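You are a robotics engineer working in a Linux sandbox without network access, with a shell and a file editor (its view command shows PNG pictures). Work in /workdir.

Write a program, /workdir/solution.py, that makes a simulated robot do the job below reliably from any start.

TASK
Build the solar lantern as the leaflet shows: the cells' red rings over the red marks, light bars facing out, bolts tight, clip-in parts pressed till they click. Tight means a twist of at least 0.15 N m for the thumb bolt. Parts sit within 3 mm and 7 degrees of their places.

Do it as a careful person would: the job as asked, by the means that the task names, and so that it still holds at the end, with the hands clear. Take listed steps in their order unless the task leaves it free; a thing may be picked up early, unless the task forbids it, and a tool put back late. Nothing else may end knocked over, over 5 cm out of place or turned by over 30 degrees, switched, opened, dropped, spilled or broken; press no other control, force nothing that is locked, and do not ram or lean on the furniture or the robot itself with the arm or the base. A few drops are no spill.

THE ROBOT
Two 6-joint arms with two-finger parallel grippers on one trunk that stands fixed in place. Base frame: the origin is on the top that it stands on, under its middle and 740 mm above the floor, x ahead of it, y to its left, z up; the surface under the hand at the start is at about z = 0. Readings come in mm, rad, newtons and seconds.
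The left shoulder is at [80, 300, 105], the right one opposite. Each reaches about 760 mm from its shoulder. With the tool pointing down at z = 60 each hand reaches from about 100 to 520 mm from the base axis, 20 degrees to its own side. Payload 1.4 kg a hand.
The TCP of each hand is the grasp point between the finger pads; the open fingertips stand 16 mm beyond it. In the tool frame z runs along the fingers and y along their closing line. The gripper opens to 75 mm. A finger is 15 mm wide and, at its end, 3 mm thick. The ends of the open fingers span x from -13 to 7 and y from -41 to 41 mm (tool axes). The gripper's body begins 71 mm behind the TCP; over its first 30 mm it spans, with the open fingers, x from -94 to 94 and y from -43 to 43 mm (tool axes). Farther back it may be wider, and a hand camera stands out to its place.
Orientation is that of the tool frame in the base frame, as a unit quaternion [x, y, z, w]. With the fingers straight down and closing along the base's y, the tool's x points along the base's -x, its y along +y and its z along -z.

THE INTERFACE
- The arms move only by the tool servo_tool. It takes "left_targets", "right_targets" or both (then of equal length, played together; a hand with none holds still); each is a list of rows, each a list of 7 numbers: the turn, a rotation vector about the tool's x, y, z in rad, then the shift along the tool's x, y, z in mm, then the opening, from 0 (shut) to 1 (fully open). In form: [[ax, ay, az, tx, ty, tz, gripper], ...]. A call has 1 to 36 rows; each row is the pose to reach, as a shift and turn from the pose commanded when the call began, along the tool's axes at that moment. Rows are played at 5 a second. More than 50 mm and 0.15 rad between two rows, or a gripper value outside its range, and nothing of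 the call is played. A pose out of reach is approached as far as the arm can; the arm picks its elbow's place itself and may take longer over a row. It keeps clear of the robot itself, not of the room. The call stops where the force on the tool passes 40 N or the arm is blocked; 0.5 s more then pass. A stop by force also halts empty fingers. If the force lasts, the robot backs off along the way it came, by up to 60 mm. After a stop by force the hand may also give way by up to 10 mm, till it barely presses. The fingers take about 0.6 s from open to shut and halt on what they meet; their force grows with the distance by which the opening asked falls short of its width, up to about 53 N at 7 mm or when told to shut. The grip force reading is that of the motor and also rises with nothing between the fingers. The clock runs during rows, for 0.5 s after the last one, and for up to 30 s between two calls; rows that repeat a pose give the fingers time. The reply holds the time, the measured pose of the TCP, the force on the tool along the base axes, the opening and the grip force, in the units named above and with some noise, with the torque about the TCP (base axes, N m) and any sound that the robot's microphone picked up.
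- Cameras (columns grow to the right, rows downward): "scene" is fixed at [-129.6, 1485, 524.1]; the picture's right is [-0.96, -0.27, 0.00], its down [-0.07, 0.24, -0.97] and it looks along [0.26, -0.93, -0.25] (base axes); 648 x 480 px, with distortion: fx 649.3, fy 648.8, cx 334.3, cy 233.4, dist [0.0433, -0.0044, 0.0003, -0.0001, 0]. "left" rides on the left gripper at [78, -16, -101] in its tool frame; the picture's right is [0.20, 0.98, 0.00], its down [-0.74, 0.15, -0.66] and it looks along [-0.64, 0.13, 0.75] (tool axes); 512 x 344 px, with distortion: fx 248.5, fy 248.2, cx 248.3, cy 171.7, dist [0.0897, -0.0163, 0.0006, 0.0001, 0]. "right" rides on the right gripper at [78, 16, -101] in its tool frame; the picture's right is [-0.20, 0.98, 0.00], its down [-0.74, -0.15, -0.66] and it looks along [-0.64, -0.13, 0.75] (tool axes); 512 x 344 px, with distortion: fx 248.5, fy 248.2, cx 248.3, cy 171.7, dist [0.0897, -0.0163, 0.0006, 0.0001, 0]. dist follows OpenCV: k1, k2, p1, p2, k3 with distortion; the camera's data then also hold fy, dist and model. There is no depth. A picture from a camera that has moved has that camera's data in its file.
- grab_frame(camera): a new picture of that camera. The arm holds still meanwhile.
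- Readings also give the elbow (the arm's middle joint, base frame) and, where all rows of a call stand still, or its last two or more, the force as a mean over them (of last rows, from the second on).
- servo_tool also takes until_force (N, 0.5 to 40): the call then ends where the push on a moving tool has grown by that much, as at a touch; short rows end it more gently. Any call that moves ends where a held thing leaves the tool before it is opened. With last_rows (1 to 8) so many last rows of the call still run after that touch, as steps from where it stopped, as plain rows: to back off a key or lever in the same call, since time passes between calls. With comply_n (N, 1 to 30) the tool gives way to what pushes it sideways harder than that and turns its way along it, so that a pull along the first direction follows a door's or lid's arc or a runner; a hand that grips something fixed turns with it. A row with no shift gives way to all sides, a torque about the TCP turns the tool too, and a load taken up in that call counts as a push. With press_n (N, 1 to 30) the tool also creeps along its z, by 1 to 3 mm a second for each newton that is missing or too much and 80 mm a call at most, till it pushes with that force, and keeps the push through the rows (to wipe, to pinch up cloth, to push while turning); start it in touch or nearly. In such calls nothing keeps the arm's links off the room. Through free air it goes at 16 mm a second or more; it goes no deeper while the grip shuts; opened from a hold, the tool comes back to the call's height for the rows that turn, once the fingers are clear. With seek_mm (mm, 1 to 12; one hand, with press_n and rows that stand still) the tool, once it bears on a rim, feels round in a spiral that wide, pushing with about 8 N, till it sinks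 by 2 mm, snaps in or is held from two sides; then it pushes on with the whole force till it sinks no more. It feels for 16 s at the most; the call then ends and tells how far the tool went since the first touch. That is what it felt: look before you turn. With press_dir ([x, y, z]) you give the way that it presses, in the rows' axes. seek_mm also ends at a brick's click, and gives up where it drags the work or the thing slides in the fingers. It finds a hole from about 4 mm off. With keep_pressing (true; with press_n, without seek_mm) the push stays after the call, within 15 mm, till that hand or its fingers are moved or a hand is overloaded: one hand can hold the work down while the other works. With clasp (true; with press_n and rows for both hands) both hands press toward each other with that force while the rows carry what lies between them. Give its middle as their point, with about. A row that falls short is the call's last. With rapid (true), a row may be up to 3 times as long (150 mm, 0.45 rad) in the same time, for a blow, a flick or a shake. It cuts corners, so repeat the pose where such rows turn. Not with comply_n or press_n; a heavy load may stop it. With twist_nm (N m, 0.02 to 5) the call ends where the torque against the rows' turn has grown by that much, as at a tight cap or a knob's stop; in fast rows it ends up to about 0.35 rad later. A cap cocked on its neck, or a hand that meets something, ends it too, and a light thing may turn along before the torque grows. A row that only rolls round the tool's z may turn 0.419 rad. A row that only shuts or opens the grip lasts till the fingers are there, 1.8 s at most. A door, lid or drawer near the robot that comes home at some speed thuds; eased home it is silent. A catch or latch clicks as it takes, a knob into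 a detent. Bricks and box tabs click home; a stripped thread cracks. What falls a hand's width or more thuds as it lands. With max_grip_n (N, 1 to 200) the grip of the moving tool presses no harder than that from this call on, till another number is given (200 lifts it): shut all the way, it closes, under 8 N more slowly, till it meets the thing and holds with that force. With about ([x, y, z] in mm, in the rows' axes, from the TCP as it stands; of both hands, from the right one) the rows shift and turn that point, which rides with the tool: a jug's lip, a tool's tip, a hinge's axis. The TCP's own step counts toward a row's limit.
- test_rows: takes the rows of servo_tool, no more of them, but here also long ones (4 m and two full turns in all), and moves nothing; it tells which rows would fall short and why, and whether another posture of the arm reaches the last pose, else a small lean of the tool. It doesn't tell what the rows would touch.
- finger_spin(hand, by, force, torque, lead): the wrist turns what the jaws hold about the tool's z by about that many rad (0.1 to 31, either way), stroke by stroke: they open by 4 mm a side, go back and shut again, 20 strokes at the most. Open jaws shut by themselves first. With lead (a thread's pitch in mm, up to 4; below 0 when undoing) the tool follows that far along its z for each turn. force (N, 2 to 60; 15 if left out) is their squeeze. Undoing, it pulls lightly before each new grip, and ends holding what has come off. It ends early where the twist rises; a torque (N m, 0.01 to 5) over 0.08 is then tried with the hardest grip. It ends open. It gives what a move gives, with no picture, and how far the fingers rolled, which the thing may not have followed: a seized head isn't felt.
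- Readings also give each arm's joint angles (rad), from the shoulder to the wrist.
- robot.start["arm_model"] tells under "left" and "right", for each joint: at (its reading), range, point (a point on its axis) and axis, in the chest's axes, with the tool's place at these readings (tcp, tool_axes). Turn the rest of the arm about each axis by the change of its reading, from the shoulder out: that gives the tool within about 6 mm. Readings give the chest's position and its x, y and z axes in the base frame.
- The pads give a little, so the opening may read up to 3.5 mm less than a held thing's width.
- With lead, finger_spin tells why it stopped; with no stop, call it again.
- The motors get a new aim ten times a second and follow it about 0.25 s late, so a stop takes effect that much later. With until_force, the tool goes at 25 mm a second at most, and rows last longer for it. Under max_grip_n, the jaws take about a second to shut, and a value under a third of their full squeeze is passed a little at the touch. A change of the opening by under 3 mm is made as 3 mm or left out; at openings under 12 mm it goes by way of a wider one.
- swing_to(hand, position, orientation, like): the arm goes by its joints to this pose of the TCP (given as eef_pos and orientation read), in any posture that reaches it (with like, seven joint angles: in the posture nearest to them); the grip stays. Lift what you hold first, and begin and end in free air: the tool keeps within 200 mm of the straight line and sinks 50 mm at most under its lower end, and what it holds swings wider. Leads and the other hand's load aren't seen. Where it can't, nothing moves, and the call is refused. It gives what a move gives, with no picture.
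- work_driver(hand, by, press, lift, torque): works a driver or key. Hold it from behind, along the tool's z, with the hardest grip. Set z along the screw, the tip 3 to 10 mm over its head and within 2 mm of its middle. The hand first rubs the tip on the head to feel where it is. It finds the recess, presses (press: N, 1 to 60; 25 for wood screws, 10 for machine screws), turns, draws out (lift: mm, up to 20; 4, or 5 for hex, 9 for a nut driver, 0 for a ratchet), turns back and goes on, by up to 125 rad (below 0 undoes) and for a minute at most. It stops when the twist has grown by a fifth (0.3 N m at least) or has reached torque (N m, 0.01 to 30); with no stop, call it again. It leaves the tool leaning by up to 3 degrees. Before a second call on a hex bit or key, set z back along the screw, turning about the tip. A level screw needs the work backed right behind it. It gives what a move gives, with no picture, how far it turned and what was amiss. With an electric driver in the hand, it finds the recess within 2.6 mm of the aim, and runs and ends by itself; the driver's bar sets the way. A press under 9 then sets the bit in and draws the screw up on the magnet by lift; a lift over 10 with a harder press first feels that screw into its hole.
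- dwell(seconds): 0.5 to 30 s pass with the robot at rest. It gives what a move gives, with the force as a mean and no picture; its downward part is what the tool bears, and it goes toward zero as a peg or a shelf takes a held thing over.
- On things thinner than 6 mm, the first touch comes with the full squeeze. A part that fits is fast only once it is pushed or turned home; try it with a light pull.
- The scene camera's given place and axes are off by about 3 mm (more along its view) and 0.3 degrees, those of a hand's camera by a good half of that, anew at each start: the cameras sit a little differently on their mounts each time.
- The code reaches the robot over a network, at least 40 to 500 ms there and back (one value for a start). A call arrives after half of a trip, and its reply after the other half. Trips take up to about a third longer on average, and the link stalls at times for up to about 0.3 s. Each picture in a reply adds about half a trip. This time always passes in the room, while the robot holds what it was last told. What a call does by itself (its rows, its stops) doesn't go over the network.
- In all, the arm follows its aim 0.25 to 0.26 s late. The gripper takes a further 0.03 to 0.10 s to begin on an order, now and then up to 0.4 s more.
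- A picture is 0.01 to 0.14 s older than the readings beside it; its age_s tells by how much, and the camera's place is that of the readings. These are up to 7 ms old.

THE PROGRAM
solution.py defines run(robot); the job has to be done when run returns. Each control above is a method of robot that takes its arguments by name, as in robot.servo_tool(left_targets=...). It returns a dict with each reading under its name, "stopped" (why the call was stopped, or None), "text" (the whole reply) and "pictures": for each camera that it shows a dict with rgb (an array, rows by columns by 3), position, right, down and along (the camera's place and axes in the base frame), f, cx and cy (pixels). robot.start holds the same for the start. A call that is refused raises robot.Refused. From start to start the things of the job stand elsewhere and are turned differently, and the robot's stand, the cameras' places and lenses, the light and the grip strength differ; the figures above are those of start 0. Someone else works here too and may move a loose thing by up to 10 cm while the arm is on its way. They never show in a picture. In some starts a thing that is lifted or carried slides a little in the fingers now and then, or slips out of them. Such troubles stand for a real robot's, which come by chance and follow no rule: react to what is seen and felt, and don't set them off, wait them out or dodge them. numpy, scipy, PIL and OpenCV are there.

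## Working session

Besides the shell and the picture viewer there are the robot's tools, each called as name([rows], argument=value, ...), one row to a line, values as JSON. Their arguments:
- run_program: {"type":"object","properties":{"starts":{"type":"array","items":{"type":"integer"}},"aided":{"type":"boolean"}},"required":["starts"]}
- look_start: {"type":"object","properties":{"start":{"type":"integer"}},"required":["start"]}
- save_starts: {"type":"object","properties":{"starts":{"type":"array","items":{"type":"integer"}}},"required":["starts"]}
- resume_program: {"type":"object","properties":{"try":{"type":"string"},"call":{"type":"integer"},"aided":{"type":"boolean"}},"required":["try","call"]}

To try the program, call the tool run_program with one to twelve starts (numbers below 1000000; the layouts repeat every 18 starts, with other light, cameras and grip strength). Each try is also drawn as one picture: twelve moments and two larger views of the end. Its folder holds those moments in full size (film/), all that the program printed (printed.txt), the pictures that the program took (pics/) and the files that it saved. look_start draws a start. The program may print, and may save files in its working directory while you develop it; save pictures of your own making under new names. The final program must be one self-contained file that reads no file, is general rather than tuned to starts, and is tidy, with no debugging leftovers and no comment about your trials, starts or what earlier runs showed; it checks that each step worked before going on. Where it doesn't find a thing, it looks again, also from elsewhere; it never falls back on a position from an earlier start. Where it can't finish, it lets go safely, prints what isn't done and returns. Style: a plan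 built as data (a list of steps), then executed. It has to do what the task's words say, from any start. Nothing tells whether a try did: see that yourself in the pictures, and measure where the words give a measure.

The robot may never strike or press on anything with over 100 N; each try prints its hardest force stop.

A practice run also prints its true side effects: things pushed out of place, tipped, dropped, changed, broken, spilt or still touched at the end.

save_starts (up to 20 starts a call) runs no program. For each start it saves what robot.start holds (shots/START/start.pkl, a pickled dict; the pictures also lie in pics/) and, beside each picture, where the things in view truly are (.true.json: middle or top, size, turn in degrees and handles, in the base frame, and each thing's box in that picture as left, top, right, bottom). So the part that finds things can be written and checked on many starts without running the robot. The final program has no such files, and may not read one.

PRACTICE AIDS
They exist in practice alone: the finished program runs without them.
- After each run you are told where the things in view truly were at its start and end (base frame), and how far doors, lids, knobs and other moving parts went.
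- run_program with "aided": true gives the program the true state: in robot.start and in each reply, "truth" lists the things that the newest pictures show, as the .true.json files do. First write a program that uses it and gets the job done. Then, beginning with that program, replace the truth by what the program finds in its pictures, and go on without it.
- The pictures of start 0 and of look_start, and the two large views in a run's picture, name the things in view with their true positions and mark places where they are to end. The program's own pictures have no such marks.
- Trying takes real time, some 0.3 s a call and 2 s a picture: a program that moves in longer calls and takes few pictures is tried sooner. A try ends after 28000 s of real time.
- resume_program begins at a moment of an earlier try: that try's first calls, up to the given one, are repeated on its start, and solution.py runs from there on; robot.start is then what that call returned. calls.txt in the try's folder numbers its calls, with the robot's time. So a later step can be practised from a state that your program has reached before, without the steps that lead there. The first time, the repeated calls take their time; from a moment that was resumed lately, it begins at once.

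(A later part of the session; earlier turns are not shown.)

```bash
cd /workdir; cat src/70_bench* src/78_sites* src/80_plan* src/90_run*
```

```text
# ---------------------------------------------------------------- looking about and getting about

SURVEY = {  # swivel, radius and roll of each hand for the first look at the bench
    'left': [(45, 230, -50), (15, 290, 0), (30, 290, 50), (15, 230, 50), (-30, 170, -50), (-60, 230, 50), (-45, 290, 100)],
    'right': [(-30, 170, -50), (0, 230, -100), (15, 170, -50), (45, 290, -100), (15, 290, 0), (30, 230, 50), (-15, 170, 100)],
}
LOOSE_KINDS = ('deck', 'foot', 'roof', 'tray', 'pillar rack', 'bar rack', 'handle', 'disc', 'globe', 'core', 'stopper', 'knob')
IN_SEAT = spread_of(0.5, 0.5, 0.4, 0.7, 0.7, 1)
HALF_TURN = rot_z(180)


class Trouble(Exception):
    """The job cannot go on."""


class Bench:
    """The robot with all that it knows of the bench."""

    def __init__(self, robot):
        self.robot, self.belief, self.clutter = robot, Belief(), Clutter()
        left, right = self.arms = [Arm(robot, self.belief, side) for side in SURVEY]
        left.other, right.other = right, left
        self.things = [Thing(self.belief, kind) for kind in LOOSE_KINDS]
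        for holder in [self.one(kind) for kind in SEATS]:
            for kind, seat in SEATS[holder.kind]:
                self.things.append(Thing(self.belief, kind))
                self.things[-1].put(holder, seat, IN_SEAT)
                self.things[-1].homes = [(holder, seat)]
        for kind, seat in SPARE_SEATS.items():
            self.one(kind).homes = [(self.one('tray'), seat)]
        self.eyes = Eyes(self.belief, self.things)
        self.hazards, self.marks = [], []

    def one(self, kind):
        return next(thing for thing in self.things if thing.kind == kind)

    def family(self, thing):
        """A thing and all that it carries."""
        return [thing] + [each for other in self.things if other.parent is thing for each in self.family(other)]

    def lose(self, thing):
        for each in self.family(thing):
            each.known = False
        thing.lose()

    def room(self, *without):
        room = Room(self.clutter, [(thing.shape, thing.pose()) for thing in self.things
                                   if thing.known and thing not in without])
        room.hazards = self.hazards
        return room

    def load(self, arm):
        return arm.held and np.vstack([skin_balls(thing.shape, inv(arm.hand.pose()) @ thing.pose())
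                                       for thing in self.family(arm.held)])

    def rest_posture(self, arm):
        return posture(arm, -25 * arm.sign, 210, 200, 20, 0)

    def go(self, arm, joints, opening):
        """Takes an arm to some joint readings round all that is known. None tells that there is no way."""
        room = self.room(*self.family(arm.held) if arm.held else ())
        route = find_route(room, arm, joints, arm.width if arm.held else max(opening, arm.opening), self.load(arm))
        if route is None:
            return None
        if arm.adrift:
            arm.anchor()
        return arm.follow(arm.joint_line(route), opening) and norm((arm.joints - joints) * SWEEP) < 15

    def park(self, arm):
        rest = self.rest_posture(arm)
        return norm(arm.joints - rest) > 0.1 and self.go(arm, rest, arm.opening) is not None

    def travel(self, arm, joints, opening=None):
        """Like go, but a free hand that is in the way makes room. Tells whether the arm got there."""
        for _ in range(3):
            arrived = self.go(arm, joints, arm.opening if opening is None else opening)
            if arrived:
                return True
            if (arm.other.held or not self.park(arm.other)) and arrived is None:
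                break
        return False

    def snap(self, arm):
        reply = self.robot.grab_frame(camera=arm.side)
        for each in self.arms:
            each.settle()
        return View(arm, reply['pictures'][arm.side])

    def view_of(self, arm, points, **wishes):
        """Takes a free hand's camera to where it sees some points. Gives the picture, or None."""
        for joints in itertools.islice(viewpoints(self.room(), arm, points, **wishes), 6):
            if self.travel(arm, joints, 0):
                return self.snap(arm)
        return None

    def look_over(self):
        """Pictures of the whole bench, before anything is known of it."""
        views = []
        for arm in self.arms:
            arm.anchor()
            arm.follow(arm.joint_line([arm.joints, posture(arm, arm.sign * arm.joints[0] / DEG, 240, 200, 15, 0)]), 0)
        for arm in self.arms:
            for swivel, radius, roll in SURVEY[arm.side]:
                arm.follow(arm.joint_line([arm.joints, posture(arm, swivel, radius, 200, 15, roll)]))
                views.append(self.snap(arm))
            arm.follow(arm.joint_line([arm.joints, self.rest_posture(arm)]))
        return views

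    def survey(self):
        views = self.look_over()
        for arm in self.arms:
            self.eyes.gauge(arm, np.mean([view.picture.rgb for view in views if view.arm is arm], 0), 0, (16, 12, 8, 5, 3))
            self.eyes.gauge(arm, self.robot.start['pictures'][arm.side]['rgb'], self.robot.start[arm.side + '_gripper_width'],
                            (8, 6, 4, 3))
        for kind in LOOSE_KINDS:
            self.find(views, self.one(kind), LOOKS[kind].rests[:1])
        for view in views:
            self.clutter.note(view, self.things)
        for thing in self.things:
            if thing.known:
                self.read_details(views, thing)
        return views

    def looks_of(self, thing):
        """A lantern shows its topmost plate, and a holder that has been half emptied shows its own grey."""
        family = self.family(thing)
        plates = [each for each in family[1:] if each.looks.paint == 'green']
        if plates:
            spot = apply(inv(thing.pose()) @ plates[-1].pose(), plates[-1].looks.spot)
            return thing.looks._replace(paint='green', spot=spot, area=5000)
        if len(family) <= len(SEATS.get(thing.kind, ())):
            return thing.looks._replace(paint='grey', spot=thing.shape.high * EZ, area=3.5 * thing.shape.high[:2].prod())
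        return thing.looks

    def find(self, views, thing, rests):
        """Looks in some pictures for a thing, with all that it carries."""
        for holder, seat in thing.homes:
            if holder.known:
                before = self.belief.save()
                thing.put(holder, seat, IN_SEAT)
                thing.known = True
                scores = [self.eyes.observe(view, thing) or 0 for view in self.eyes.best_views(views, thing, 3)]
                if scores and np.mean(scores) > 0.5:
                    return True
                self.belief.restore(before)
        family, own = self.family(thing), (thing.shape, thing.looks)
        thing.looks = self.looks_of(thing)
        thing.shape = Shape(*[solid.moved(inv(thing.pose()) @ each.pose()) for each in family for solid in each.shape.solids])
        for each in family:
            each.known = False
        found = self.eyes.find(views, thing, rests)
        thing.shape, thing.looks = own
        for each in family:
            each.known = found
        return found

    def search_views(self, near):
        """Pictures of ever wider rings round a place, then of the whole bench, patch by patch."""
        patches = [(near, radius, span) for radius, span in ((60, 220), (110, 260), (130, 300))] if near is not None else []
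        patches += [((x, y), 110, 300) for y in (130, -100, 360, -330, 590) for x in (150, 400)]
        eyes = []
        for middle, radius, span in patches:
            points = np.array([(middle[0] + r * np.cos(a), middle[1] + r * np.sin(a), 12)
                               for r in (radius / 2, radius) for a in np.arange(8) * np.pi / 4])
            free = [arm for arm in self.arms if not arm.held]
            for arm in sorted(free, key=lambda arm: norm(arm.base[:2, 3] - middle[:2])):
                view = self.view_of(arm, points, span=span, pitch=58, unlike=eyes[-2:])
                if view:
                    eyes.append(view.camera()[:3, 3])
                    yield view
                    break

    def locate(self, thing):
        """Looks for a thing from one place after another, and keeps off the places where it may stand."""
        if thing.last_seen is not None:
            height = max((each.pose()[2, 3] - thing.pose()[2, 3] + each.shape.high[2]) for each in self.family(thing))
            self.hazards = [(Shape(rod('dark', 200 + 2 * thing.shape.reach, 0, height)), shift(*thing.last_seen[:2]))]
        views = []
        for view in self.search_views(thing.last_seen):
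            views.append(view)
            if self.find(views[-3:], thing, thing.looks.rests):
                self.read_details(views, thing)
                for each in self.family(thing):
                    self.clutter.excuse(each)
                break
        self.hazards = []
        return thing.known

    def read_details(self, views, thing):
        """Settles which way round a thing lies, and where the foot has its red marks. Tells whether it was mistaken."""
        if thing.kind in ('deck', 'cell', 'bar'):
            turned, lead = self.eyes.prefer(views, thing, [(thing.shape, UPRIGHT), (thing.shape, HALF_TURN)])
            thing.lead += -lead if turned else lead
            if thing.lead < -0.02:
                thing.turn_about(HALF_TURN)
                thing.lead *= -1
                return True
        if thing.kind == 'foot' and len(self.family(thing)) == 1:
            self.marks = []
            for y in CELL_YS:
                places = [(CELL_X + way * MARK_OFFSET, y) for way in (1, -1)]
                self.marks.append(places[self.eyes.prefer(views, thing, [(foot_shape([xy]), UPRIGHT) for xy in places])[0]])
            thing.shape = foot_shape(self.marks)
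        return False
# ---------------------------------------------------------------- choosing places on the bench

REGRASP = 12.0
SPARE_PLACES = [(x, y) for x in range(180, 461, 56) for y in range(-330, 451, 60)]
LAYS = {'stopper': [UPRIGHT, rot_y(5), rot_y(9)]}  # how a part is let go on the bench, if not as it usually lies


def lying(shape, way):
    """A shape's pose when it is turned in some way and touches the bench."""
    return shift(z=shape.floor(way)) @ way


def settled(shape, place):
    """The pose that a shape comes to when it is let go on the bench with a small tilt."""
    up = place[2, :3]
    face = np.eye(3)[np.argmax(np.abs(up))] * np.sign(up[np.argmax(np.abs(up))])
    out = place @ pose(turn(unit(np.cross(face, up)) * np.arccos(min(1.0, face @ up))))
    out[2, 3] = shape.floor(out)
    return out


def free_spots(room, shape, rest, places, headings, clear=14):
    """Poses on the bare bench at which a shape has room, and a cost for what stands near them."""
    spots = np.array([shift(x, y) @ rot_z(heading) for x, y in places for heading in headings])
    skin = spread_over(apply(rest, shape.skin), 80)
    skin[:, 2] = 0
    bare = room.clutter.is_bare(carried(spots, np.c_[skin, skin[:, 2]])[..., :3].reshape(-1, 3)).reshape(len(spots), -1)
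    gaps = room.gaps(carried(spots, np.c_[skin + 22 * EZ, np.full(len(skin), 8)]), floor=False)
    low = room.gaps(carried(spots, np.c_[skin + 6 * EZ, np.zeros(len(skin))]), floor=False)
    rows = (low > clear) & (gaps > clear - 8) & (bare.mean(1) > 0.3)
    funnel = [(*apply(rest, shape.middle)[:2], z, radius) for z, radius in ((45, 70), (100, 100), (160, 130))]
    crowding = sum(np.maximum(10 - room.gaps(carried(spots[rows], [ball]), floor=False), 0) for ball in funnel)
    return spots[rows], crowding / 25 + (FAR - low[rows]) / 4


def table_grasps(arm, kind, grasps, rest):
    """The grasps' costs with the part lying free on the bench."""
    tools = rest @ twins_of(kind)[::1 if LOOKS[kind].turns else 6] @ grasps.tool[:, None]
    gaps = Room(None, []).gaps(carried(tools, hand_balls(arm.sign, grasps.width[:, None] + 10)))
    return gap_costs(gaps, 0.8).min(1)
# ---------------------------------------------------------------- the plan

# seat: the part's pose in the foot's frame. entry, clip: the heights over the seat at which it first meets what takes it
# and at which its clip stops it. drop: how far over the seat it may be let go. press: the push that sends it home, in N.
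Step = namedtuple('Step', 'name kind host seat entry clip drop press')
# twist: in N m, with room for the joints' friction.
Tighten = namedtuple('Tighten', 'name host twist')
PLAN = [
    Step('first cell', 'cell', 'foot', shift(CELL_X, CELL_YS[0], 14.7), 9, 5, 3, 16),
    Step('second cell', 'cell', 'foot', shift(CELL_X, CELL_YS[1], 14.7), 9, 5, 3, 16),
    Step('dimmer board', 'board', 'foot', shift(38, 0, 12.2), 3, 0, 1, 8),
    Step('deck', 'deck', 'foot', shift(0, 0, 15), 31, 0, 0, 8),
    Step('port stopper', 'stopper', 'deck', shift(-38, 0, 29.6), 5.8, 2.3, 0, 22),
    Step('dimmer knob', 'knob', 'deck', shift(38, 0, 36.5), 9.7, 2, 0, 22),
    Step('lamp core', 'core', 'deck', shift(0, 0, 39.7), 14.3, 0, 0, 8),
    *[Step(f'light bar {k + 1}', 'bar', 'lamp core', rot_z(90 * k) @ shift(0, -11.05, 44), 33.7, 0, 22, 0) for k in range(4)],
    Step('globe', 'globe', 'deck', shift(0, 0, 35.4), 60.6, 0, 0, 0),
    Step('mirror disc', 'disc', 'globe', shift(0, 0, 100.4), 9, 0, 0, 0),
    *[Step(f'pillar {k + 1}', 'pillar', 'deck', shift(x, 0, 35.4), 7.7, 0, 0, 0) for k, x in enumerate(BOLT_XS)],
    Step('roof', 'roof', 'deck', shift(0, 0, 117.5), 6, 0, 0, 8),
    *[Step(f'thumb bolt {k + 1}', 'bolt', 'roof', shift(x, 0, 12), 121.5, 0, 0, 0) for k, x in enumerate(BOLT_XS)],
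    *[Tighten(f'tightening thumb bolt {k}', f'thumb bolt {k}', 0.3) for k in (1, 2)],
    Step('solar panel', 'panel', 'roof', shift(0, 0, 131.9), 1.6, 1, 5, 22),
    Step('handle', 'handle', 'roof', shift(0, 0, 133.5), 7.6, 2, 3, 22),
]
def run(robot):
    builder = Builder(robot)
    try:
        builder.build(PLAN)
    except (Trouble, Setback, robot.Refused) as trouble:
        print(f'Stopped: {trouble}')
    builder.stand_back()
    undone = [step.name for step in PLAN if step.name not in builder.placed]
    print('Not done: ' + ', '.join(undone) if undone else 'The lantern is built.')
```

```bash
cd /workdir; cat src/83_fitting* src/85_build*
```

```text
# ---------------------------------------------------------------- fitting a held part

SEARCH = [0.55 * np.sqrt(k) * np.array([np.cos(2.4 * k), np.sin(2.4 * k)]) for k in range(15)]
LET_GO = spread_of(0.7, 0.7, 3, 2, 2, 2)
FELT_KINDS = ('stopper', 'knob')  # too small for the hand's own camera to tell how far out they sit


class Fitting:
    """A held part on its way into its seat. Heights are those of the part over its seat."""

    def __init__(self, builder, step, move):
        self.builder, self.step, self.move = builder, step, move
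        self.arm, self.part = move.arm, move.arm.held
        self.clicks_before = builder.clicks()
        self.twin = nearest_twin(step.kind, builder.goal(step), move.place.tool @ self.part.local)
        self.host = builder.placed[step.host][0]
        self.seat = inv(self.host.pose()) @ self.goal()

    def goal(self):
        return self.builder.goal(self.step) @ self.twin

    def tool(self, height, aside=(0, 0)):
        return shift(*aside, height) @ self.goal() @ inv(self.part.local)

    def offset(self):
        return self.part.pose()[:3, 3] - self.goal()[:3, 3]

    def clicked(self):
        return self.step.clip > 0 and self.builder.clicks() > self.clicks_before

    def doubt(self):
        """How unsure the place of the part over its seat is, sideways, in mm."""
        rows = self.part.pose()[:2, :3]
        doubt = self.builder.belief.doubt(self.part, self.host)[:3, :3]
        return np.sqrt(np.linalg.eigvalsh(rows @ doubt @ rows.T)[-1])

    def sight(self, helper):
        """Looks at the part and at the lantern with both hands' cameras."""
        builder, arm, part = self.builder, self.arm, self.part
        view = builder.snap(arm)
        builder.see_held(view, part)
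        builder.see_lantern(view, self.step)
        if helper:
            builder.see_lantern(helper, self.step)
            to_part = adjoint(inv(part.local))
            builder.eyes.observe(helper, part, 0.38, 0.5 * to_part @ SLIDE @ to_part.T)
        slid = twist_of(part.local @ arm.hold)
        if builder.read_details([view, helper or view], part) or norm(slid[:3]) > 5 or abs(slid[4]) > 8 * DEG:
            self.withdraw()
            raise Setback(f'the {part.kind} does not lie in the fingers as planned')

    def withdraw(self):
        self.arm.slide_to(raised(self.arm.hand.pose(), max(self.step.entry + 12 - self.offset()[2], 1)), 5)

    def approach(self):
        builder, arm, step, part = self.builder, self.arm, self.step, self.part
        if not builder.travel(arm, arm.joints_for(self.tool(step.entry + 12))):
            raise Setback('no way to the lantern')
        end = spread_over(part.shape.skin[part.shape.skin[:, 2] < part.shape.low[2] + 50], 20)
        eyes = [arm.camera.pose()[:3, 3]]
        for _ in range(3):
            points = np.vstack([apply(part.pose(), end), apply(raised(self.goal(), step.entry - 10), end)])
            self.sight(builder.view_of(arm.other, points, pitch=30, unlike=eyes, facing=part.facing()))
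            eyes = eyes[1:] + [arm.other.camera.pose()[:3, 3]]
            if self.doubt() < 0.8:
                break
        arm.slide_to(self.tool(step.entry + 4), 4)
        self.sight(builder.snap(arm.other))

    def lower(self, aside, lowest):
        """Lets the part down in short strokes till it bears on something. Gives its height there."""
        height = self.offset()[2]
        while True:
            self.arm.slide_to(self.tool(max(height - 8.5, lowest - 5), aside), 2.2, free=False)
            before, height = height, self.offset()[2]
            if height <= lowest or height > before - 5:
                return height

    def feel(self):
        """Sets the part on the rim beside its seat, which tells how it sits in the fingers."""
        belief, part, entry = self.builder.belief, self.part, self.step.entry
        aside = 4.5 * self.builder.foot.pose()[:2, 1]
        self.arm.slide_to(self.tool(entry + 5, aside), 3)
        miss = entry - self.lower(aside, entry - 6)
        if abs(miss) < 5:
            up, ray = part.pose()[2, :3], unit(apply(inv(part.pose()), self.arm.camera.pose()[:3, 3]))
            part.loosen(block_diag(miss ** 2 * np.outer(ray, ray), np.zeros((3, 3))))
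            belief.learn(part, self.host, inv(self.host.pose()) @ raised(part.pose(), miss),
                         block_diag(np.outer(up, up) / 0.7 ** 2, np.zeros((3, 3))))
        self.arm.slide_to(raised(self.arm.hand.pose(), 5), 3)

    def astray(self):
        """A bar can go down outside its slot without meeting anything."""
        return self.step.kind == 'bar' and self.offset() @ self.part.facing() > 1.3

    def insert(self):
        """Tries one spot after another, wherever the part catches, till it is down as far as it goes without force."""
        step, arm = self.step, self.arm
        lowest = max(self.move.place.extra, step.clip)
        lowest += np.clip((step.entry - lowest) / 2, 1.5, 4 if step.clip else 2.5)
        caught, drift = step.entry, np.zeros(2)
        self.part.homes.append((self.host, self.seat))
        if step.kind in FELT_KINDS:
            self.feel()
        for count, spot in enumerate(SEARCH):
            aside = spot - np.clip(drift, -2, 2)
            arm.slide_to(self.tool(caught + 2.5, aside), 3)
            if count % 4 == 3:
                self.sight(self.builder.snap(arm.other))
            arm.home_on(self.tool(caught + 2.5, aside), 0.6, 1)
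            caught = self.lower(aside, lowest)
            drift = 0.6 * drift + 0.2 * (self.offset()[:2] - aside)
            if self.astray():
                caught = step.entry
            elif caught <= lowest or self.clicked():
                return
        self.withdraw()
        raise Setback(f'the {step.kind} does not go in')

    def hover(self):
        """Where the fingers cannot lead a part into its seat, they hold it over it, just clear of touching."""
        height, aside = self.lower((0, 0), 0) + 1.5, np.zeros(2)
        self.arm.slide_to(self.tool(height + 1), 2)
        self.sight(self.builder.snap(self.arm.other))
        for count in range(24):
            if norm(self.offset()[:2]) < 0.45 + 0.025 * count and -1 < self.offset()[2] - height < 2:
                break
            self.arm.slide_to(self.tool(height + 5, aside), 3)
            self.arm.slide_to(self.tool(height + 0.3, aside), 2, free=False)
            aside -= 0.35 * self.offset()[:2]

    def release(self):
        builder, step, arm, part, move = self.builder, self.step, self.arm, self.part, self.move
        if step.press and move.place.extra <= 0.7 * step.clip:
            for force in (step.press, step.press + 6) if step.clip else (step.press,):
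                if not self.clicked():
                    builder.push(arm, force, apply(part.local, part.shape.low * EZ))
        part.put(self.host, self.seat, LET_GO)
        builder.let_go(arm, move.place.opening, move.back)

    def inspect(self, afresh):
        """Looks at the part where it should sit, from elsewhere too if need be. Tells whether it was seen."""
        builder, part = self.builder, self.part
        arms = [self.arm, self.arm.other]
        eyes, scores = [arm.camera.pose()[:3, 3] for arm in arms if afresh], [0]
        for count, arm in enumerate(2 * arms):
            points = apply(part.pose(), spread_over(part.shape.skin, 30))
            stay = count < 2 and not afresh
            view = builder.snap(arm) if stay else builder.view_of(arm, points, pitch=35, unlike=eyes, facing=part.facing())
            if view:
                eyes.append(view.camera()[:3, 3])
                try:
                    builder.see_lantern(view, self.step)
                    scores.append(builder.eyes.observe(view, part, 0.38) or 0)
                except Setback:
                    builder.recover()
            if count and max(scores) > 0.5:
                break
        return max(scores) > 0.38

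    def misfit(self):
        """How far the part is beside its seat, and how high over it at the most."""
        shifts = apply(self.part.pose(), self.part.shape.skin) - apply(self.goal(), self.part.shape.skin)
        return norm(self.offset()[:2]), max(self.offset()[2], 0.7 * shifts[:, 2].max())

    def secure(self):
        """Presses the part till it clicks or sits. If two looks show it askew, it has to be taken up again."""
        builder, step, part = self.builder, self.step, self.part
        pokes, doubted = 0, False
        while not self.clicked():
            seen = self.inspect(doubted)
            beside, over = self.misfit()
            if seen and beside < 2.8 and over < 2.4 and not step.clip:
                return
            if seen and step.press and pokes < 3 and beside < (2.1 if step.clip else 4) - 0.5 * pokes:
                builder.poke(apply(part.pose(), part.shape.high * EZ), step.press + 4 * pokes)
                part.loosen(LET_GO)
                pokes += 1
            elif not doubted:
                part.put(self.host, self.seat, 2 * LET_GO)
                doubted = True
            elif seen:
                raise Setback(f'the {part.kind} does not sit right')
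            else:
                builder.lose(part)
                raise Setback(f'the {part.kind} is not in its place')
        part.put(self.host, self.seat, IN_SEAT)

    def run(self):
        self.approach()
        self.hover() if self.move.place.extra > self.step.entry else self.insert()
        self.release()
        self.secure()
        self.part.built = True
        self.builder.placed[self.step.name] = self.part, self.builder.seat_of(self.step) @ self.twin
# ---------------------------------------------------------------- the build

class Builder(Hands):
    def __init__(self, robot):
        super().__init__(robot)
        self.foot = self.one('foot')
        self.placed = {'foot': (self.foot, UPRIGHT)}

    def seat_of(self, step):
        """A cell is turned so that its ring comes over the mark in its pocket."""
        turned = step.kind == 'cell' and any(x < CELL_X and y == step.seat[1, 3] for x, y in self.marks)
        return step.seat @ HALF_TURN if turned else step.seat

    def goal(self, step):
        host, seat = self.placed[step.host]
        return host.pose() @ inv(seat) @ self.seat_of(step)

    def anchors(self, step):
        names = dict.fromkeys(['foot', 'deck', 'roof', step.host])
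        return [self.placed[name][0] for name in names if name in self.placed and self.placed[name][0].kind != 'bolt']

    def see_lantern(self, view, step):
        """Follows the lantern by the parts of it that matter for a step."""
        self.foot.loosen(level_doubt(self.foot.pose(), 0.6, 0.02, 0.02, 0.5))
        anchors = self.anchors(step)
        plain = any(view.share_in_sight(thing.shape, thing.pose()) > 0.6 for thing in anchors)
        for shaken in (0, 1):
            self.foot.loosen(shaken * level_doubt(self.foot.pose(), 6, 0.02, 0.02, 5))
            scores = [score for thing in anchors for score in [self.eyes.observe(view, thing, 0.42)] if score is not None]
            if not plain or max(scores, default=1) > 0.42:
                return
        self.lose(self.foot)
        raise Setback('the lantern is not where it was')

    def rate_sites(self, steps):
        """Poses for the foot, with the costs of doing the steps there."""
        lantern = self.family(self.foot)
        places = [(x, y) for x in range(150, 431, 28) for y in range(-180, 331, 34)]
        sites, costs = free_spots(self.room(*lantern), self.foot.shape, UPRIGHT, places, range(0, 360, 20))
        keep = np.argsort(costs + norm(sites[:, :2, 3] - (230, 0)) / 40)[:360]
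        sites, costs = np.r_[[self.foot.pose()], sites[keep]], np.r_[0, costs[keep]]
        scene = [(thing.shape, inv(self.foot.pose()) @ thing.pose()) for thing in lantern]
        gone = list(lantern)
        for step in (step for step in steps if isinstance(step, Step)):
            part = next((thing for thing in self.things if thing.kind == step.kind and thing not in gone), None)
            gone.append(part)
            if part.known and step.kind not in ('knob', 'core', 'globe', 'disc', 'pillar'):
                grasps, least = some_grasps(step.kind), np.inf
                pick = Pick(self.room(*gone), step.kind, part.pose(), self.lift_of(part))
                for arm in self.arms:
                    picks = end_costs(pick, arm, grasps)
                    if step.kind in ('stopper', 'handle'):
                        rest = lying(part.shape, LAYS.get(step.kind, part.looks.rests)[0])
                        picks = np.minimum(picks, REGRASP / 2 + table_grasps(arm, step.kind, grasps, rest))
                    least = np.minimum(least, spot_costs(arm, step.kind, grasps, grasps.cost + picks, sites, self.seat_of(step),
                                                         scene, step.entry + 12, min(step.drop, 16)))
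                costs = costs + np.minimum(least, 40)
            scene = scene + [(part.shape, step.seat)]
        return sites, costs

    def set_down(self, part, goal):
        """Moves a part to another place on the bench."""
        place = Place(self.room(*self.family(part)), part.kind, [goal], 22, 0)
        move = plan_move(self.arms, grasps_of(part.kind), self.pick_of(part), place)
        if not move:
            return False
        self.take(part, move)
        self.lay_down(move)
        return True

    def lay_down(self, move):
        arm, part = move.arm, move.arm.held
        goal = move.place.tool @ inv(move.hold)
        goal = goal @ nearest_twin(part.kind, goal, move.place.tool @ part.local)
        if not self.travel(arm, arm.joints_for(raised(goal @ inv(part.local), 22))):
            raise Setback(f'no way to lay the {part.kind} down')
        self.see_held(self.snap(arm), part)
        arm.slide_to(raised(goal @ inv(part.local), 4), 6)
        arm.slide_to(raised(goal @ inv(part.local), -1.5), 2, free=False)
        part.lay(settled(part.shape, part.pose()), 2, 3)
        part.tried = []
        self.let_go(arm, move.place.opening, move.back)
        self.check_on(self.snap(arm), part)

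    def put_aside(self, arm):
        """Lays what a hand holds on a free spot of the bench, in a way that its grip allows."""
        part, room = arm.held, self.room(*self.family(arm.held))
        ways = [*LAYS.get(part.kind, ()), *part.looks.rests, UPRIGHT]
        for (clear, drop), way in itertools.product(((18, 0), (10, 6), (6, 24)), ways + [way @ HALF_TURN for way in ways]):
            lay = lying(part.shape, way)
            frames, costs = free_spots(room, part.shape, lay, SPARE_PLACES, range(0, 360, 30), clear)
            rows = np.argsort(costs + norm(frames[:, :2, 3] - arm.base[:2, 3] - (260, 0)) / 150)
            for batch in np.array_split(frames[rows[:240]], 4) if len(rows) > 4 else ():
                move = self.plan_held(arm, Place(room, part.kind, batch @ lay, 22 + drop, drop))
                if move:
                    return self.lay_down(move)
        raise Trouble(f'there is no place to put the {part.kind} down')

    def stand_foot(self, steps):
        for arm in self.arms:
            if arm.held:
                self.put_aside(arm)
        sites, costs = self.rate_sites(steps)
        costs[0] -= 4
        for row in np.argsort(costs)[:12]:
            if row == 0 or self.set_down(self.foot, sites[row]):
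                return

    def relay(self, part, step):
        """Lays a part down elsewhere or on another face, so that a hand can take it the way that its step needs."""
        grasps = some_grasps(part.kind)
        pick, place = self.pick_of(part), self.place_of(step, part)
        picks, places = (np.array([grasps.cost + end_costs(end, arm, grasps) for arm in self.arms]) for end in (pick, place))
        lays = [lying(part.shape, way) for way in LAYS.get(part.kind, part.looks.rests[:1])]
        if any(self.set_down(part, goal) for goal in self.waystations(part, grasps, lays, picks, places, place)):
            return True
        onward = np.full(len(grasps.cost), np.inf)
        for lay in lays:
            last = table_grasps(self.arms[0], part.kind, grasps, settled(part.shape, lay)) + places.min(0)
            onward = np.minimum(onward, table_grasps(self.arms[0], part.kind, grasps, lay) + last.min())
        now = settled(part.shape, pose(part.pose()[:3, :3]))
        onward[np.isfinite(picks).any(0)] = np.inf
        return any(self.set_down(part, goal) for goal in self.waystations(part, grasps, [now], picks, [grasps.cost + onward] * 2))

    def waystations(self, part, grasps, lays, picks, places, place=None):
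        """Poses on the bench that suit both the grasps that bring a part and those that take it on, the best first."""
        room, options = self.room(part), []
        for number, lay in enumerate(lays):
            frames, costs = free_spots(room, part.shape, lay, SPARE_PLACES, range(0, 360, 30), 18)
            rows = np.argsort(costs + norm(frames[:, :2, 3] - part.middle()[:2]) / 300)[:360]
            frames, costs = frames[rows], costs[rows] + number ** 2
            for end, way in ((picks, lay), (places, settled(part.shape, lay))):
                costs += np.min([spot_costs(arm, part.kind, grasps, own, frames, way, [], 22)
                                 for arm, own in zip(self.arms, end)], 0)
            options += [(cost, frame @ lay) for cost, frame in zip(costs, frames) if np.isfinite(cost)]
        for _, goal in sorted(options, key=lambda option: option[0])[:40]:
            pick = Pick(room, part.kind, settled(part.shape, goal), 22)
            onward = grasps._replace(cost=np.min(places, 0))
            if plan_move(self.arms, onward, pick, place):
                yield goal

    def place_of(self, step, part):
        return Place(self.room(part), step.kind, [self.goal(step)], step.entry + 12, step.drop)

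    def plan_step(self, step):
        """The best part for a step and the way to bring it; a part that has left its holder comes first."""
        parts = [part for part in self.things if part.kind == step.kind and not part.built]
        if not any(part.known for part in parts) and not any(self.locate(self.root_of(part)) for part in parts):
            raise Trouble(f'the {step.kind} is not to be found')
        parts = [part for part in parts if part.known]
        parts = [part for part in parts if self.root_of(part).kind not in SEATS] or parts
        best = parts[0], None
        for part in parts:
            limit = best[1].cost - 0.5 if best[1] else np.inf
            move = plan_move(self.arms, grasps_of(step.kind), self.pick_of(part), self.place_of(step, part), limit)
            best = (part, move) if move else best
        return best

    def fit_part(self, step):
        for arm in self.arms:
            if arm.held:
                arm.chances -= 1
                move = arm.held.kind == step.kind and arm.chances >= 0 and self.plan_held(arm, self.place_of(step, arm.held))
                if move:
                    return Fitting(self, step, move).run()
                self.put_aside(arm)
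        part, move = self.plan_step(step)
        for _ in range(4):
            if not move and self.relay(part, step):
                part, move = self.plan_step(step)
        if not move:
            raise Trouble(f'no hand can bring the {step.kind} to its place')
        self.take(part, move)
        return Fitting(self, step, move).run()

    def do(self, step):
        if isinstance(step, Tighten):
            Screwing(self, step).run()
        else:
            self.fit_part(step)

    def recover(self):
        """Looks for whatever has been lost."""
        for thing in self.things:
            if not thing.known and thing.parent is None and not thing.sought:
                self.locate(thing)
                thing.sought = True
        if not self.foot.known and not self.locate(self.foot):
            raise Trouble('the foot is not to be found')

    def attempt(self, name, action, *arguments):
        for _ in range(8):
            try:
                self.recover()
                return action(*arguments)
            except Setback as setback:
                print(f'{name}: {setback}; trying again', flush=True)
        raise Trouble(f'{name} failed time after time')

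    def build(self, plan):
        self.survey()
        self.attempt('standing the foot', self.stand_foot, plan)
        for step in plan:
            self.attempt(step.name, self.do, step)

    def stand_back(self):
        """Lays down what the hands still hold, and takes them clear."""
        for arm in self.arms:
            with contextlib.suppress(Setback, Trouble):
                if arm.held:
                    self.put_aside(arm)
        for arm in 2 * self.arms:
            with contextlib.suppress(Setback):
                self.park(arm)
```

```bash
cd /workdir; cat src/55_eyes* src/35_parts*
```

```text
# ---------------------------------------------------------------- seeing

BENCH_AREA = np.array([(-50, -520), (660, 760)])
GAUGE_SLACK = spread_of(0.25, 0.25, 0.4, 0, 0, 0)


def level_doubt(place, across, height, tilt, heading):
    """A covariance in a thing's own axes from deviations along and about the bench's axes."""
    back = adjoint(pose(place[:3, :3].T))
    return back @ spread_of(across, across, height, tilt, tilt, heading) @ back.T


class Thing(Frame):
    def __init__(self, belief, kind):
        super().__init__(belief, None, np.eye(4), np.zeros((6, 6)))
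        self.kind, self.shape, self.looks = kind, SHAPES[kind], LOOKS[kind]
        self.known = self.built = self.sought = False
        self.last_seen = None
        self.homes, self.tried = [], []
        self.lead = 0.0  # how much the pictures favour this way round over the other

    def middle(self):
        return apply(self.pose(), self.shape.middle)

    def facing(self):
        return self.pose()[:3, :3] @ FACES[self.kind] if self.kind in FACES else None

    def edge_on(self, eye):
        return self.kind in FACES and abs(self.facing() @ unit(eye - self.middle())) < 0.3

    def lay(self, place, across, heading):
        self.put(None, place, level_doubt(place, across, 0.1, 0.12, heading))
        self.known = True

    def lose(self):
        self.put(None, self.pose(), np.zeros((6, 6)))
        self.known = self.built = self.sought = False
        self.last_seen, self.lead = self.middle(), 0.0


def hand_shapes(tool, width):
    return [(FINGERS[0], tool @ shift(y=-width / 2)), (FINGERS[1], tool @ shift(y=width / 2)), (RAIL, tool)]


class View:
    """A hand camera's picture, with the state of the arms."""

    def __init__(self, arm, data):
        self.arm, self.picture, self.width, self.joints = arm, Picture(data), arm.width, arm.joints
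        self.other_arm = arm.other.balls(arm.other.joints, arm.other.width)
        self.other_hand = hand_shapes(arm.other.hand.pose(), arm.other.width)
        for shape, place in hand_shapes(np.eye(4), self.width):
            self.picture.hidden |= self.picture.silhouette(shape, inv(arm.camera.local) @ place, 2)

    def camera(self):
        self.arm.settle(self.joints)
        return self.arm.camera.pose()

    def scene(self, thing, things):
        """What the camera has before it, with the given thing first."""
        others = [(other.shape, other.pose()) for other in things if other.known and other is not thing]
        return [(thing.shape, thing.pose())] + others + hand_shapes(self.arm.hand.pose(), self.width) + self.other_hand

    def share_in_sight(self, shape, place):
        ahead = apply(inv(self.camera()) @ place, shape.skin)
        pixels = self.picture.project(ahead)
        clear = self.picture.shows(pixels, 4) & ~self.picture.at(self.picture.hidden, pixels)
        return (clear & (ahead[:, 2] > 0.5 * norm(ahead))).mean()


class Eyes:
    def __init__(self, belief, things):
        self.belief, self.things = belief, things
        self.dice = np.random.default_rng(1)

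    def gauge(self, arm, rgb, width, reaches):
        """Finds how a camera sits on its hand by the fingers' outline in its picture."""
        image = cv2.GaussianBlur(np.asarray(rgb, np.float32), (0, 0), 1.0)
        lines = [(np.linspace(a, b, count + 2)[1:-1] + EY * width / 2) * (1, side, 1) for side in (1, -1)
                 for a, b, count in zip(FINGER_EDGE, FINGER_EDGE[1:], (2, 8, 14))]
        points, tangents = np.vstack(lines), np.vstack([np.gradient(line, axis=0) for line in lines])
        given = mount = arm.camera.local
        prior = np.linalg.inv(self.belief.doubt(arm.camera, arm.hand))
        for reach in reaches:
            ahead = apply(inv(mount), points)
            pixels = arm.lens.project(ahead)
            normals = unit(arm.lens.project(ahead + 0.01 * tangents @ mount[:3, :3]) - pixels)[:, ::-1] * (1, -1)
            line = pixels[:, None] + np.arange(-reach, reach + 0.1, TAP)[:, None] * normals[:, None]
            slopes = norm(np.gradient(lookup(image, line, cv2.INTER_CUBIC), axis=1))
            misses = peak_at(slopes, slopes[:, 1:-1].argmax(1) + 1) * TAP - reach
            pull = np.einsum('pak,pk->pa', arm.lens.project(ahead[:, None] - 0.01 * np.eye(3)) - pixels[:, None], normals) * 100
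            jacobian = np.c_[pull, np.cross(ahead, pull)]
            weights = 3 / (1 + (4 * misses / reach) ** 2) ** 2
            information, pull = (jacobian.T * weights) @ jacobian, jacobian.T @ (weights * misses)
            seen = mount @ step_of(np.linalg.solve(information + 1e-3 * prior, pull))
            mount = mount @ step_of(np.linalg.solve(information + prior, pull + prior @ twist_of(inv(mount) @ given)))
        self.belief.learn(arm.camera, arm.hand, seen, information @ np.linalg.inv(np.eye(6) + GAUGE_SLACK @ information))

    def fit(self, view, thing, doubt=None):
        """Fits a thing near its believed place. Gives the fit and a score from 0 to 1; None if it is out of sight."""
        camera = view.camera()
        scene = view.scene(thing, self.things)
        doubt = self.belief.doubt(thing, view.arm.camera) if doubt is None else doubt
        outline = Outline(view.picture, camera, scene, 3.0)
        if len(outline) < 10:
            return None, None
        twist, _ = rough_fit(outline, inv(camera) @ thing.pose(), doubt + self.slack(thing, camera, 1.5), self.dice)
        loose = 9 * doubt + self.slack(thing, camera, 8)
        fit = fine_fit(view.picture, camera, scene, thing.pose() @ step_of(twist), loose)
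        if fit is None:
            return None, None
        scene[0] = thing.shape, fit.place
        shades = (1,) if thing.parent is None else (1, 0.7, 0.45)
        return fit, np.sqrt(fit.edges * likeness(view.picture, camera, scene, shades))

    @staticmethod
    def slack(thing, camera, scale=1.0, depth=1.0):
        """The least doubt that one picture leaves about a thing."""
        toward = apply(inv(thing.pose()), camera[:3, 3]) - thing.shape.middle
        span, along = norm(toward), unit(toward)
        floor = spread_of(*[0.0006 * span] * 3, *[0.1 + 0.03 * span / thing.shape.reach] * 3)
        floor[:3, :3] += np.outer(along, along) * (depth * span * (0.002 + 0.0003 * span / thing.shape.reach)) ** 2
        centre = adjoint(shift(*thing.shape.middle))
        return scale ** 2 * centre @ floor @ centre.T

    def accept(self, view, thing, fit, shaken=None):
        """Believes in a fit. If it comes as a surprise, the thing has moved, and its doubt first grows by shaken."""
        camera = view.camera()
        slack = self.slack(thing, camera, 3, 2) if thing.parent is view.arm.hand else self.slack(thing, camera)
        information = fit.information @ np.linalg.inv(np.eye(6) + slack @ fit.information)
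        miss = twist_of(inv(thing.pose()) @ fit.place)
        surprise = miss @ np.linalg.solve(np.eye(6) + information @ self.belief.doubt(thing, view.arm.camera), information @ miss)
        if shaken is not None and surprise > 30:
            thing.loosen(shaken)
        self.belief.learn(thing, view.arm.camera, inv(camera) @ fit.place, information)

    def observe(self, view, thing, least=0.5, shaken=None):
        """Takes in what a picture shows of a thing. Gives the score, or None if the thing is out of sight."""
        if view.share_in_sight(thing.shape, thing.pose()) < 0.15 or thing.edge_on(view.camera()[:3, 3]):
            return None
        fit, score = self.fit(view, thing)
        if shaken is not None and fit and score < 0.6:
            other_fit, other_score = self.fit(view, thing, self.belief.doubt(thing, view.arm.camera) + shaken)
            if other_fit and other_score > score + 0.08:
                fit, score = other_fit, other_score
        if fit and score >= least:
            self.accept(view, thing, fit, shaken)
        return score

    def seeds(self, view, thing, height):
        """Patches of a thing's telling colour that no known thing explains: (merit, view, point)."""
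        picture, camera, looks = view.picture, view.camera(), thing.looks
        mask = picture.painted(looks.paint) & ~picture.hidden
        for other in self.things:
            if other.known and other is not thing:
                mask &= ~self.covered(view, other)
        mask = cv2.morphologyEx(mask.astype(np.uint8), cv2.MORPH_CLOSE, np.ones((3, 3)))
        _, _, stats, centres = cv2.connectedComponentsWithStats(cv2.morphologyEx(mask, cv2.MORPH_OPEN, np.ones((2, 2))))
        if len(centres) < 2:
            return []
        ahead = picture.rays(centres[1:])
        rays = ahead @ camera[:3, :3].T
        span = (camera[2, 3] - height) / np.maximum(-rays[:, 2], 0.01)
        points = camera[:3, 3] + rays * span[:, None]
        areas = stats[1:, cv2.CC_STAT_AREA] * (span / picture.focal[0]) ** 2 * ahead[:, 2] ** 3
        misfit = np.abs(np.log(areas / looks.area))
        valid = (misfit < 1.3) & (span < 620) & ((points[:, :2] > BENCH_AREA[0]) & (points[:, :2] < BENCH_AREA[1])).all(1)
        seeds, own, bench = [], picture.painted(looks.paint), picture.painted('table')
        for k in np.flatnonzero(valid):
            left, top, width, depth = stats[k + 1, :4] + (-5, -5, 10, 10)
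            around = np.s_[max(top, 0):top + depth, max(left, 0):left + width]
            on_bench = bench[around].sum() / max(1, (~own[around]).sum())
            seeds.append((2 * on_bench - misfit[k] - span[k] / 300, view, points[k]))
        return seeds

    @staticmethod
    def covered(view, thing):
        mask = view.picture.silhouette(thing.shape, inv(view.camera()) @ thing.pose(), 2)
        return mask & ~view.picture.painted('yellow') if thing.kind == 'handle' else mask

    def guess(self, view, thing, rest, point):
        """Tries a thing in every heading with its telling colour at a point. Gives the best (score, fit)."""
        camera, looks = view.camera(), thing.looks
        upright = rest[2, 2] ** 2 > 0.9
        circle = 360 if not upright else 360 // looks.turns if looks.turns else 1
        trials = []
        for heading in range(0, circle, 30):
            place = rot_z(heading) @ rest
            place[:2, 3] = point[:2] - apply(place, looks.spot)[:2]
            thing.lay(place, 100, 12 if circle > 1 else 0.1)
            doubt = self.belief.doubt(thing, view.arm.camera)
            ray = unit(apply(inv(place), camera[:3, 3]) - looks.spot)
            bearing = (np.eye(3) - np.outer(ray, ray)) @ adjoint(inv(shift(*looks.spot)))[:3]
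            noise = np.eye(3) * (2 + 0.15 * thing.shape.reach) ** 2
            doubt -= doubt @ bearing.T @ np.linalg.solve(bearing @ doubt @ bearing.T + noise, bearing @ doubt)
            outline = Outline(view.picture, camera, view.scene(thing, ()), 4.0)
            if len(outline) >= 8:
                twist, merit = rough_fit(outline, inv(camera) @ place, doubt, self.dice)
                trials.append((merit, place, twist, doubt))
        best = 0.0, None, None
        for _, place, twist, doubt in sorted(trials, key=lambda trial: -trial[0])[:3]:
            thing.local = place @ step_of(twist)
            fit, score = self.fit(view, thing, 0.06 * doubt)
            if fit and score > best[0] and view.share_in_sight(thing.shape, fit.place) > 0.55:
                best = score, fit, place
        thing.known = False
        return best

    def adopt(self, views, view, thing, fit, place):
        """Believes in a fit, and gives the mean score of the thing over the pictures that show it."""
        swing = yaw_of(fit.place @ inv(place))
        guess = rot_z(swing) @ place
        guess[:2, 3] = fit.place[:2, 3]
        thing.lay(guess, 60, 20)
        self.accept(view, thing, fit)
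        scores = []
        for other in views:
            span = norm(other.camera()[:3, 3] - thing.middle())
            if other is not view and span < 520 and other.share_in_sight(thing.shape, thing.pose()) > 0.6:
                scores.append(self.observe(other, thing))
        return [score for score in scores if score is not None]

    def find(self, views, thing, rests):
        """Looks for a thing in the pictures, lying on the bench in one of the given ways."""
        thing.known = False
        rests = [shift(z=thing.shape.floor(rest)) @ rest for rest in rests]
        seeds = [(*seed, rest) for rest in rests for view in views
                 for seed in self.seeds(view, thing, apply(rest, thing.looks.spot)[2])]
        best, before, tried = (0.58, None), self.belief.save(), []
        for _, view, point, rest in sorted(seeds, key=lambda seed: -seed[0]):
            if sum(norm(point - other) < 25 for other, way in tried if way is rest) >= 2:
                continue
            tried.append((point, rest))
            score, fit, place = self.guess(view, thing, rest, point)
            scores = [score] + (self.adopt(views, view, thing, fit, place) if score > 0.58 else [])
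            merit = (sum(scores) + 0.3) / (len(scores) + 0.6)
            if merit > best[0]:
                best = merit, self.belief.save()
            self.belief.restore(before)
            if merit > 0.7 or len(tried) >= 14 * len(rests):
                break
        if best[1]:
            self.belief.restore(best[1])
        return thing.known

    def prefer(self, views, thing, options):
        """Picks the (shape, turn) that the pictures show among look-alikes. Gives its number and its lead."""
        errors = np.zeros(len(options))
        for view in self.best_views(views, thing, 3):
            fit, score = self.fit(view, thing)
            if not fit or score < 0.4:
                continue
            picture, camera, others = view.picture, view.camera(), view.scene(thing, self.things)[1:]
            pixels = pixels_around(picture, thing.shape, inv(camera) @ fit.place, 5000)
            tints = np.array([tint(expected_colours(picture, camera, [(shape, fit.place @ way)] + others, pixels)[0])
                              for shape, way in options])
            telling = norm(tints - tints.mean(0)).max(0) > 0.07
            misses = norm(tints - picture.at(picture.tints, pixels))[:, telling]
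            errors += np.minimum(misses, 0.8).sum(1) / (telling.sum() + 10)
        order = np.argsort(errors)
        return order[0], errors[order[1]] - errors[order[0]]

    @staticmethod
    def best_views(views, thing, count):
        shares = [(view.share_in_sight(thing.shape, thing.pose()), view) for view in views]
        shares = [(norm(view.camera()[:3, 3] - thing.middle()) / share, view) for share, view in shares
                  if share > 0.5 and not thing.edge_on(view.camera()[:3, 3])]
        return [view for span, view in sorted(shares, key=lambda pair: pair[0])[:count] if span < 600]
# ---------------------------------------------------------------- the kit

def foot_shape(marks=()):
    """The foot; marks are the x and y of its red marks."""
    pockets = [Prism('black', 67.6, 19.1, 5.7, 20, x=CELL_X, y=y, light=0.75) for y in CELL_YS]
    pockets.append(Prism('black', 23.6, 41.6, 12.2, 20, x=38, light=0.85))
    return Shape(
        Prism('black', 140, 56, 0, 15, 12.2, holes=pockets),
        *[rod('brass', 11, 15, 20, x=x, holes=[rod('dark', 6, 10, 25, x=x)]) for x in BOLT_XS],
        *[Prism('steel', 1, 8, 5.7, 15.2, x=CELL_X + end, y=y) for y in CELL_YS for end in (-33.5, 33.5)],
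        *[Prism('red', 13.5, 16.3, 1, 5.9, x=x, y=y) for x, y in marks])


def deck_shape():
    holes = [Prism('grey', 5.8, 13.4, 13.5, 30, x=-38, light=0.4), rod('dark', 7.4, -1, 30, x=38)]
    holes += [rod('green', 5.8, -1, 30, x=x, light=0.25) for x in BOLT_XS]
    return Shape(
        Prism('green', 140, 56, 0, 20.4, 12.4, holes=holes),
        rod('white', 42.3, 20.4, 24.7), Prism('brass', 9.7, 9.7, 24.7, 39),
        *[rod('green', 19, 20.4, 28.1, x=x, holes=[rod('green', 14.6, 10, 40, x=x, light=0.6)]) for x in BOLT_XS])


def core_shape():
    slots = [Prism('alloy', 18.4, 5.6, 0, 38, y=11.9, frame=rot_z(side),
                   holes=[Prism('alloy', 15.1, 3.9, 2, 39, y=11.05, frame=rot_z(side), light=0.8),
                          Prism('alloy', 8.7, 6, 2, 39, y=15, frame=rot_z(side), light=0.8)])
             for side in range(0, 360, 90)]
    return Shape(Prism('alloy', 18.3, 18.3, 0, 38, holes=[Prism('dark', 10.3, 10.3, -1, 39, light=3)]), *slots)


def roof_shape():
    holes = [Prism('green', 67.4, 45.1, 14.4, 20, light=0.85)]
    holes += [rod('green', 7.7, -1, 20, x=x, light=0.25) for x in (-42, 42)]
    holes += [rod('green', 6, -1, 20, x=x, light=0.25) for x in BOLT_XS]
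    return Shape(Prism('green', 140, 56, 0, 16, 12, holes=holes),
                 *[Prism('copper', 6.5, 8.5, 13, 14.5, x=x) for x in (-22, 22)])


def handle_shape():
    flat = rot_x(90)
    gaps = [Prism('yellow', 71.6, 50.3, -20, 20, 2, y=5.15, frame=flat), Prism('yellow', 120, 30, -30, 0)]
    return Shape(Prism('yellow', 94.4, 59.8, -6.1, 6.1, 8.2, y=9.9, frame=flat, holes=gaps),
                 *[rod('yellow', 7, -7.6, 0, x=x) for x in (-42, 42)])


def tray_shape():
    holes = [Prism('dark', 67.8, 18.7, 7, 20, x=-52.3, y=y, light=3) for y in (-44.6, -8.4)]
    holes += [rod('dark', 7.8, 3, 20, x=x, y=38.5, light=3) for x in (2.3, 86.3)]
    holes.append(Prism('dark', 6, 13.5, 3, 20, x=72.5, y=-31.8, light=3))
    return Shape(Prism('tray', 192.6, 128.5, 0, 12.6, 4, holes=holes))


CELL_X, CELL_YS, MARK_OFFSET, BOLT_XS = -10.2, (-11.1, 11.1), 24.6, (-60, 60)
SHAPES = {
    'foot': foot_shape(),
    'cell': Shape(rod('purple', 18.4, -32.5, 32.5, frame=rot_y(90)), rod('red', 18.5, 18.2, 27, frame=rot_y(90))),
    'board': Shape(Prism('blue', 22, 40, 0, 2), Prism('steel', 13, 13, 2, 10, light=1.15), rod('steel', 5.9, 10, 34),
                   *[Prism('black', 7, 7, 2, 3.3, x=-4 * side, y=13 * side) for side in (-1, 1)]),
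    'deck': deck_shape(),
    'stopper': Shape(Prism('red', 11.6, 19.8, 6, 13.8), Prism('red', 5.6, 12.8, 0, 6)),
    'knob': Shape(rod('black', 15.4, 0, 15)),
    'core': core_shape(),
    'bar': Shape(Prism('steel', 12, 3, 0, 52), Prism('amber', 7.2, 0.2, 3, 48.3, y=-1.5)),
    'globe': Shape(rod('glass', 49.2, 0, 74, holes=[rod('glass', 43.4, -1, 75)])),
    'disc': Shape(rod('steel', 49, 9, 17), rod('steel', 38, 0, 9)),
    'pillar': Shape(rod('yellow', 14, 0, 88, holes=[rod('yellow', 6, -1, 90, light=0.3)])),
    'roof': roof_shape(),
    'bolt': Shape(rod('black', 22, 127.8, 140), rod('shank', 5, 0, 127.8)),
    'panel': Shape(Prism('navy', 66, 44, 0, 3.8)),
    'handle': handle_shape(),
    'tray': tray_shape(),
    'bar rack': Shape(Prism('grey', 170.4, 44, 0, 17.6, 3)),
    'pillar rack': Shape(Prism('grey', 192.6, 56, 0, 31.6, 3)),
}

SEATS = {  # where the parts are kept in their holders
    'tray': [('cell', shift(-52.3, -44.8, 16.4)), ('cell', shift(-52.3, -8.6, 16.4) @ rot_z(180)),
             ('board', shift(24, -32, 20.4)), ('panel', shift(-52.3, 38.4, 20))],
    'bar rack': [('bar', shift(x, 0, 3)) for x in (-63, -21, 21, 63)],
    'pillar rack': [('pillar', shift(-75, 0, 10)), ('pillar', shift(-27, 0, 10)),
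                    ('bolt', shift(24, 0, 4)), ('bolt', shift(76, 0, 4))],
}
SPARE_SEATS = {'handle': shift(44.3, 38.5, 12.6), 'stopper': shift(72.5, -31.8, 6.8)}  # in the tray
FACES = {'bar': -EY, 'panel': EZ}  # the telling side of flat parts
UPRIGHT, OVER, ON_SIDE, ON_END = np.eye(4), rot_x(180), rot_x(90), rot_y(90)

# How a kind is found: its telling colour, the place and area (mm2) of that colour, in how many turns about z
# it looks the same (0: it is round), and the ways in which it can lie on the bench, the usual one first.
Looks = namedtuple('Looks', 'paint spot area turns rests')
LOOKS = {
    'deck': Looks('green', (0, 0, 15), 6500, 1, [UPRIGHT, OVER]),
    'foot': Looks('black', (0, 0, 12), 6500, 1, [UPRIGHT]),
    'roof': Looks('green', (0, 0, 12), 7000, 2, [UPRIGHT, OVER]),
    'tray': Looks('purple', (-52.3, -26.7, 18), 900, 1, [UPRIGHT]),
    'pillar rack': Looks('yellow', (-51, 0, 65), 750, 1, [UPRIGHT]),
    'bar rack': Looks('grey', (0, 0, 14), 6000, 1, [UPRIGHT]),
    'handle': Looks('yellow', (0, 0, 26), 2000, 2, [ON_SIDE]),
    'disc': Looks('grey', (0, 0, 16), 1500, 0, [UPRIGHT, OVER]),
    'globe': Looks('glass', (0, 0, 37), 2500, 0, [UPRIGHT, ON_END]),
    'core': Looks('grey', (0, 0, 28), 350, 4, [UPRIGHT, ON_END]),
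    'stopper': Looks('red', (0, 0, 8), 300, 2, [ON_END, OVER, UPRIGHT, ON_SIDE]),
    'knob': Looks('black', (0, 0, 8), 260, 0, [UPRIGHT, ON_END]),
    'cell': Looks('purple', (-7, 0, 0), 900, 1, [UPRIGHT]),
    'board': Looks('blue', (0, 0, 2), 400, 2, [UPRIGHT]),
    'bar': Looks('yellow', (0, 0, 26), 300, 1, [rot_x(-90), ON_SIDE]),
    'pillar': Looks('yellow', (0, 0, 44), 1100, 0, [ON_END, UPRIGHT]),
    'bolt': Looks('black', (0, 0, 134), 330, 0, [rot_y(86.3)]),
    'panel': Looks('navy', (0, 0, 3), 2200, 2, [UPRIGHT]),
}
```

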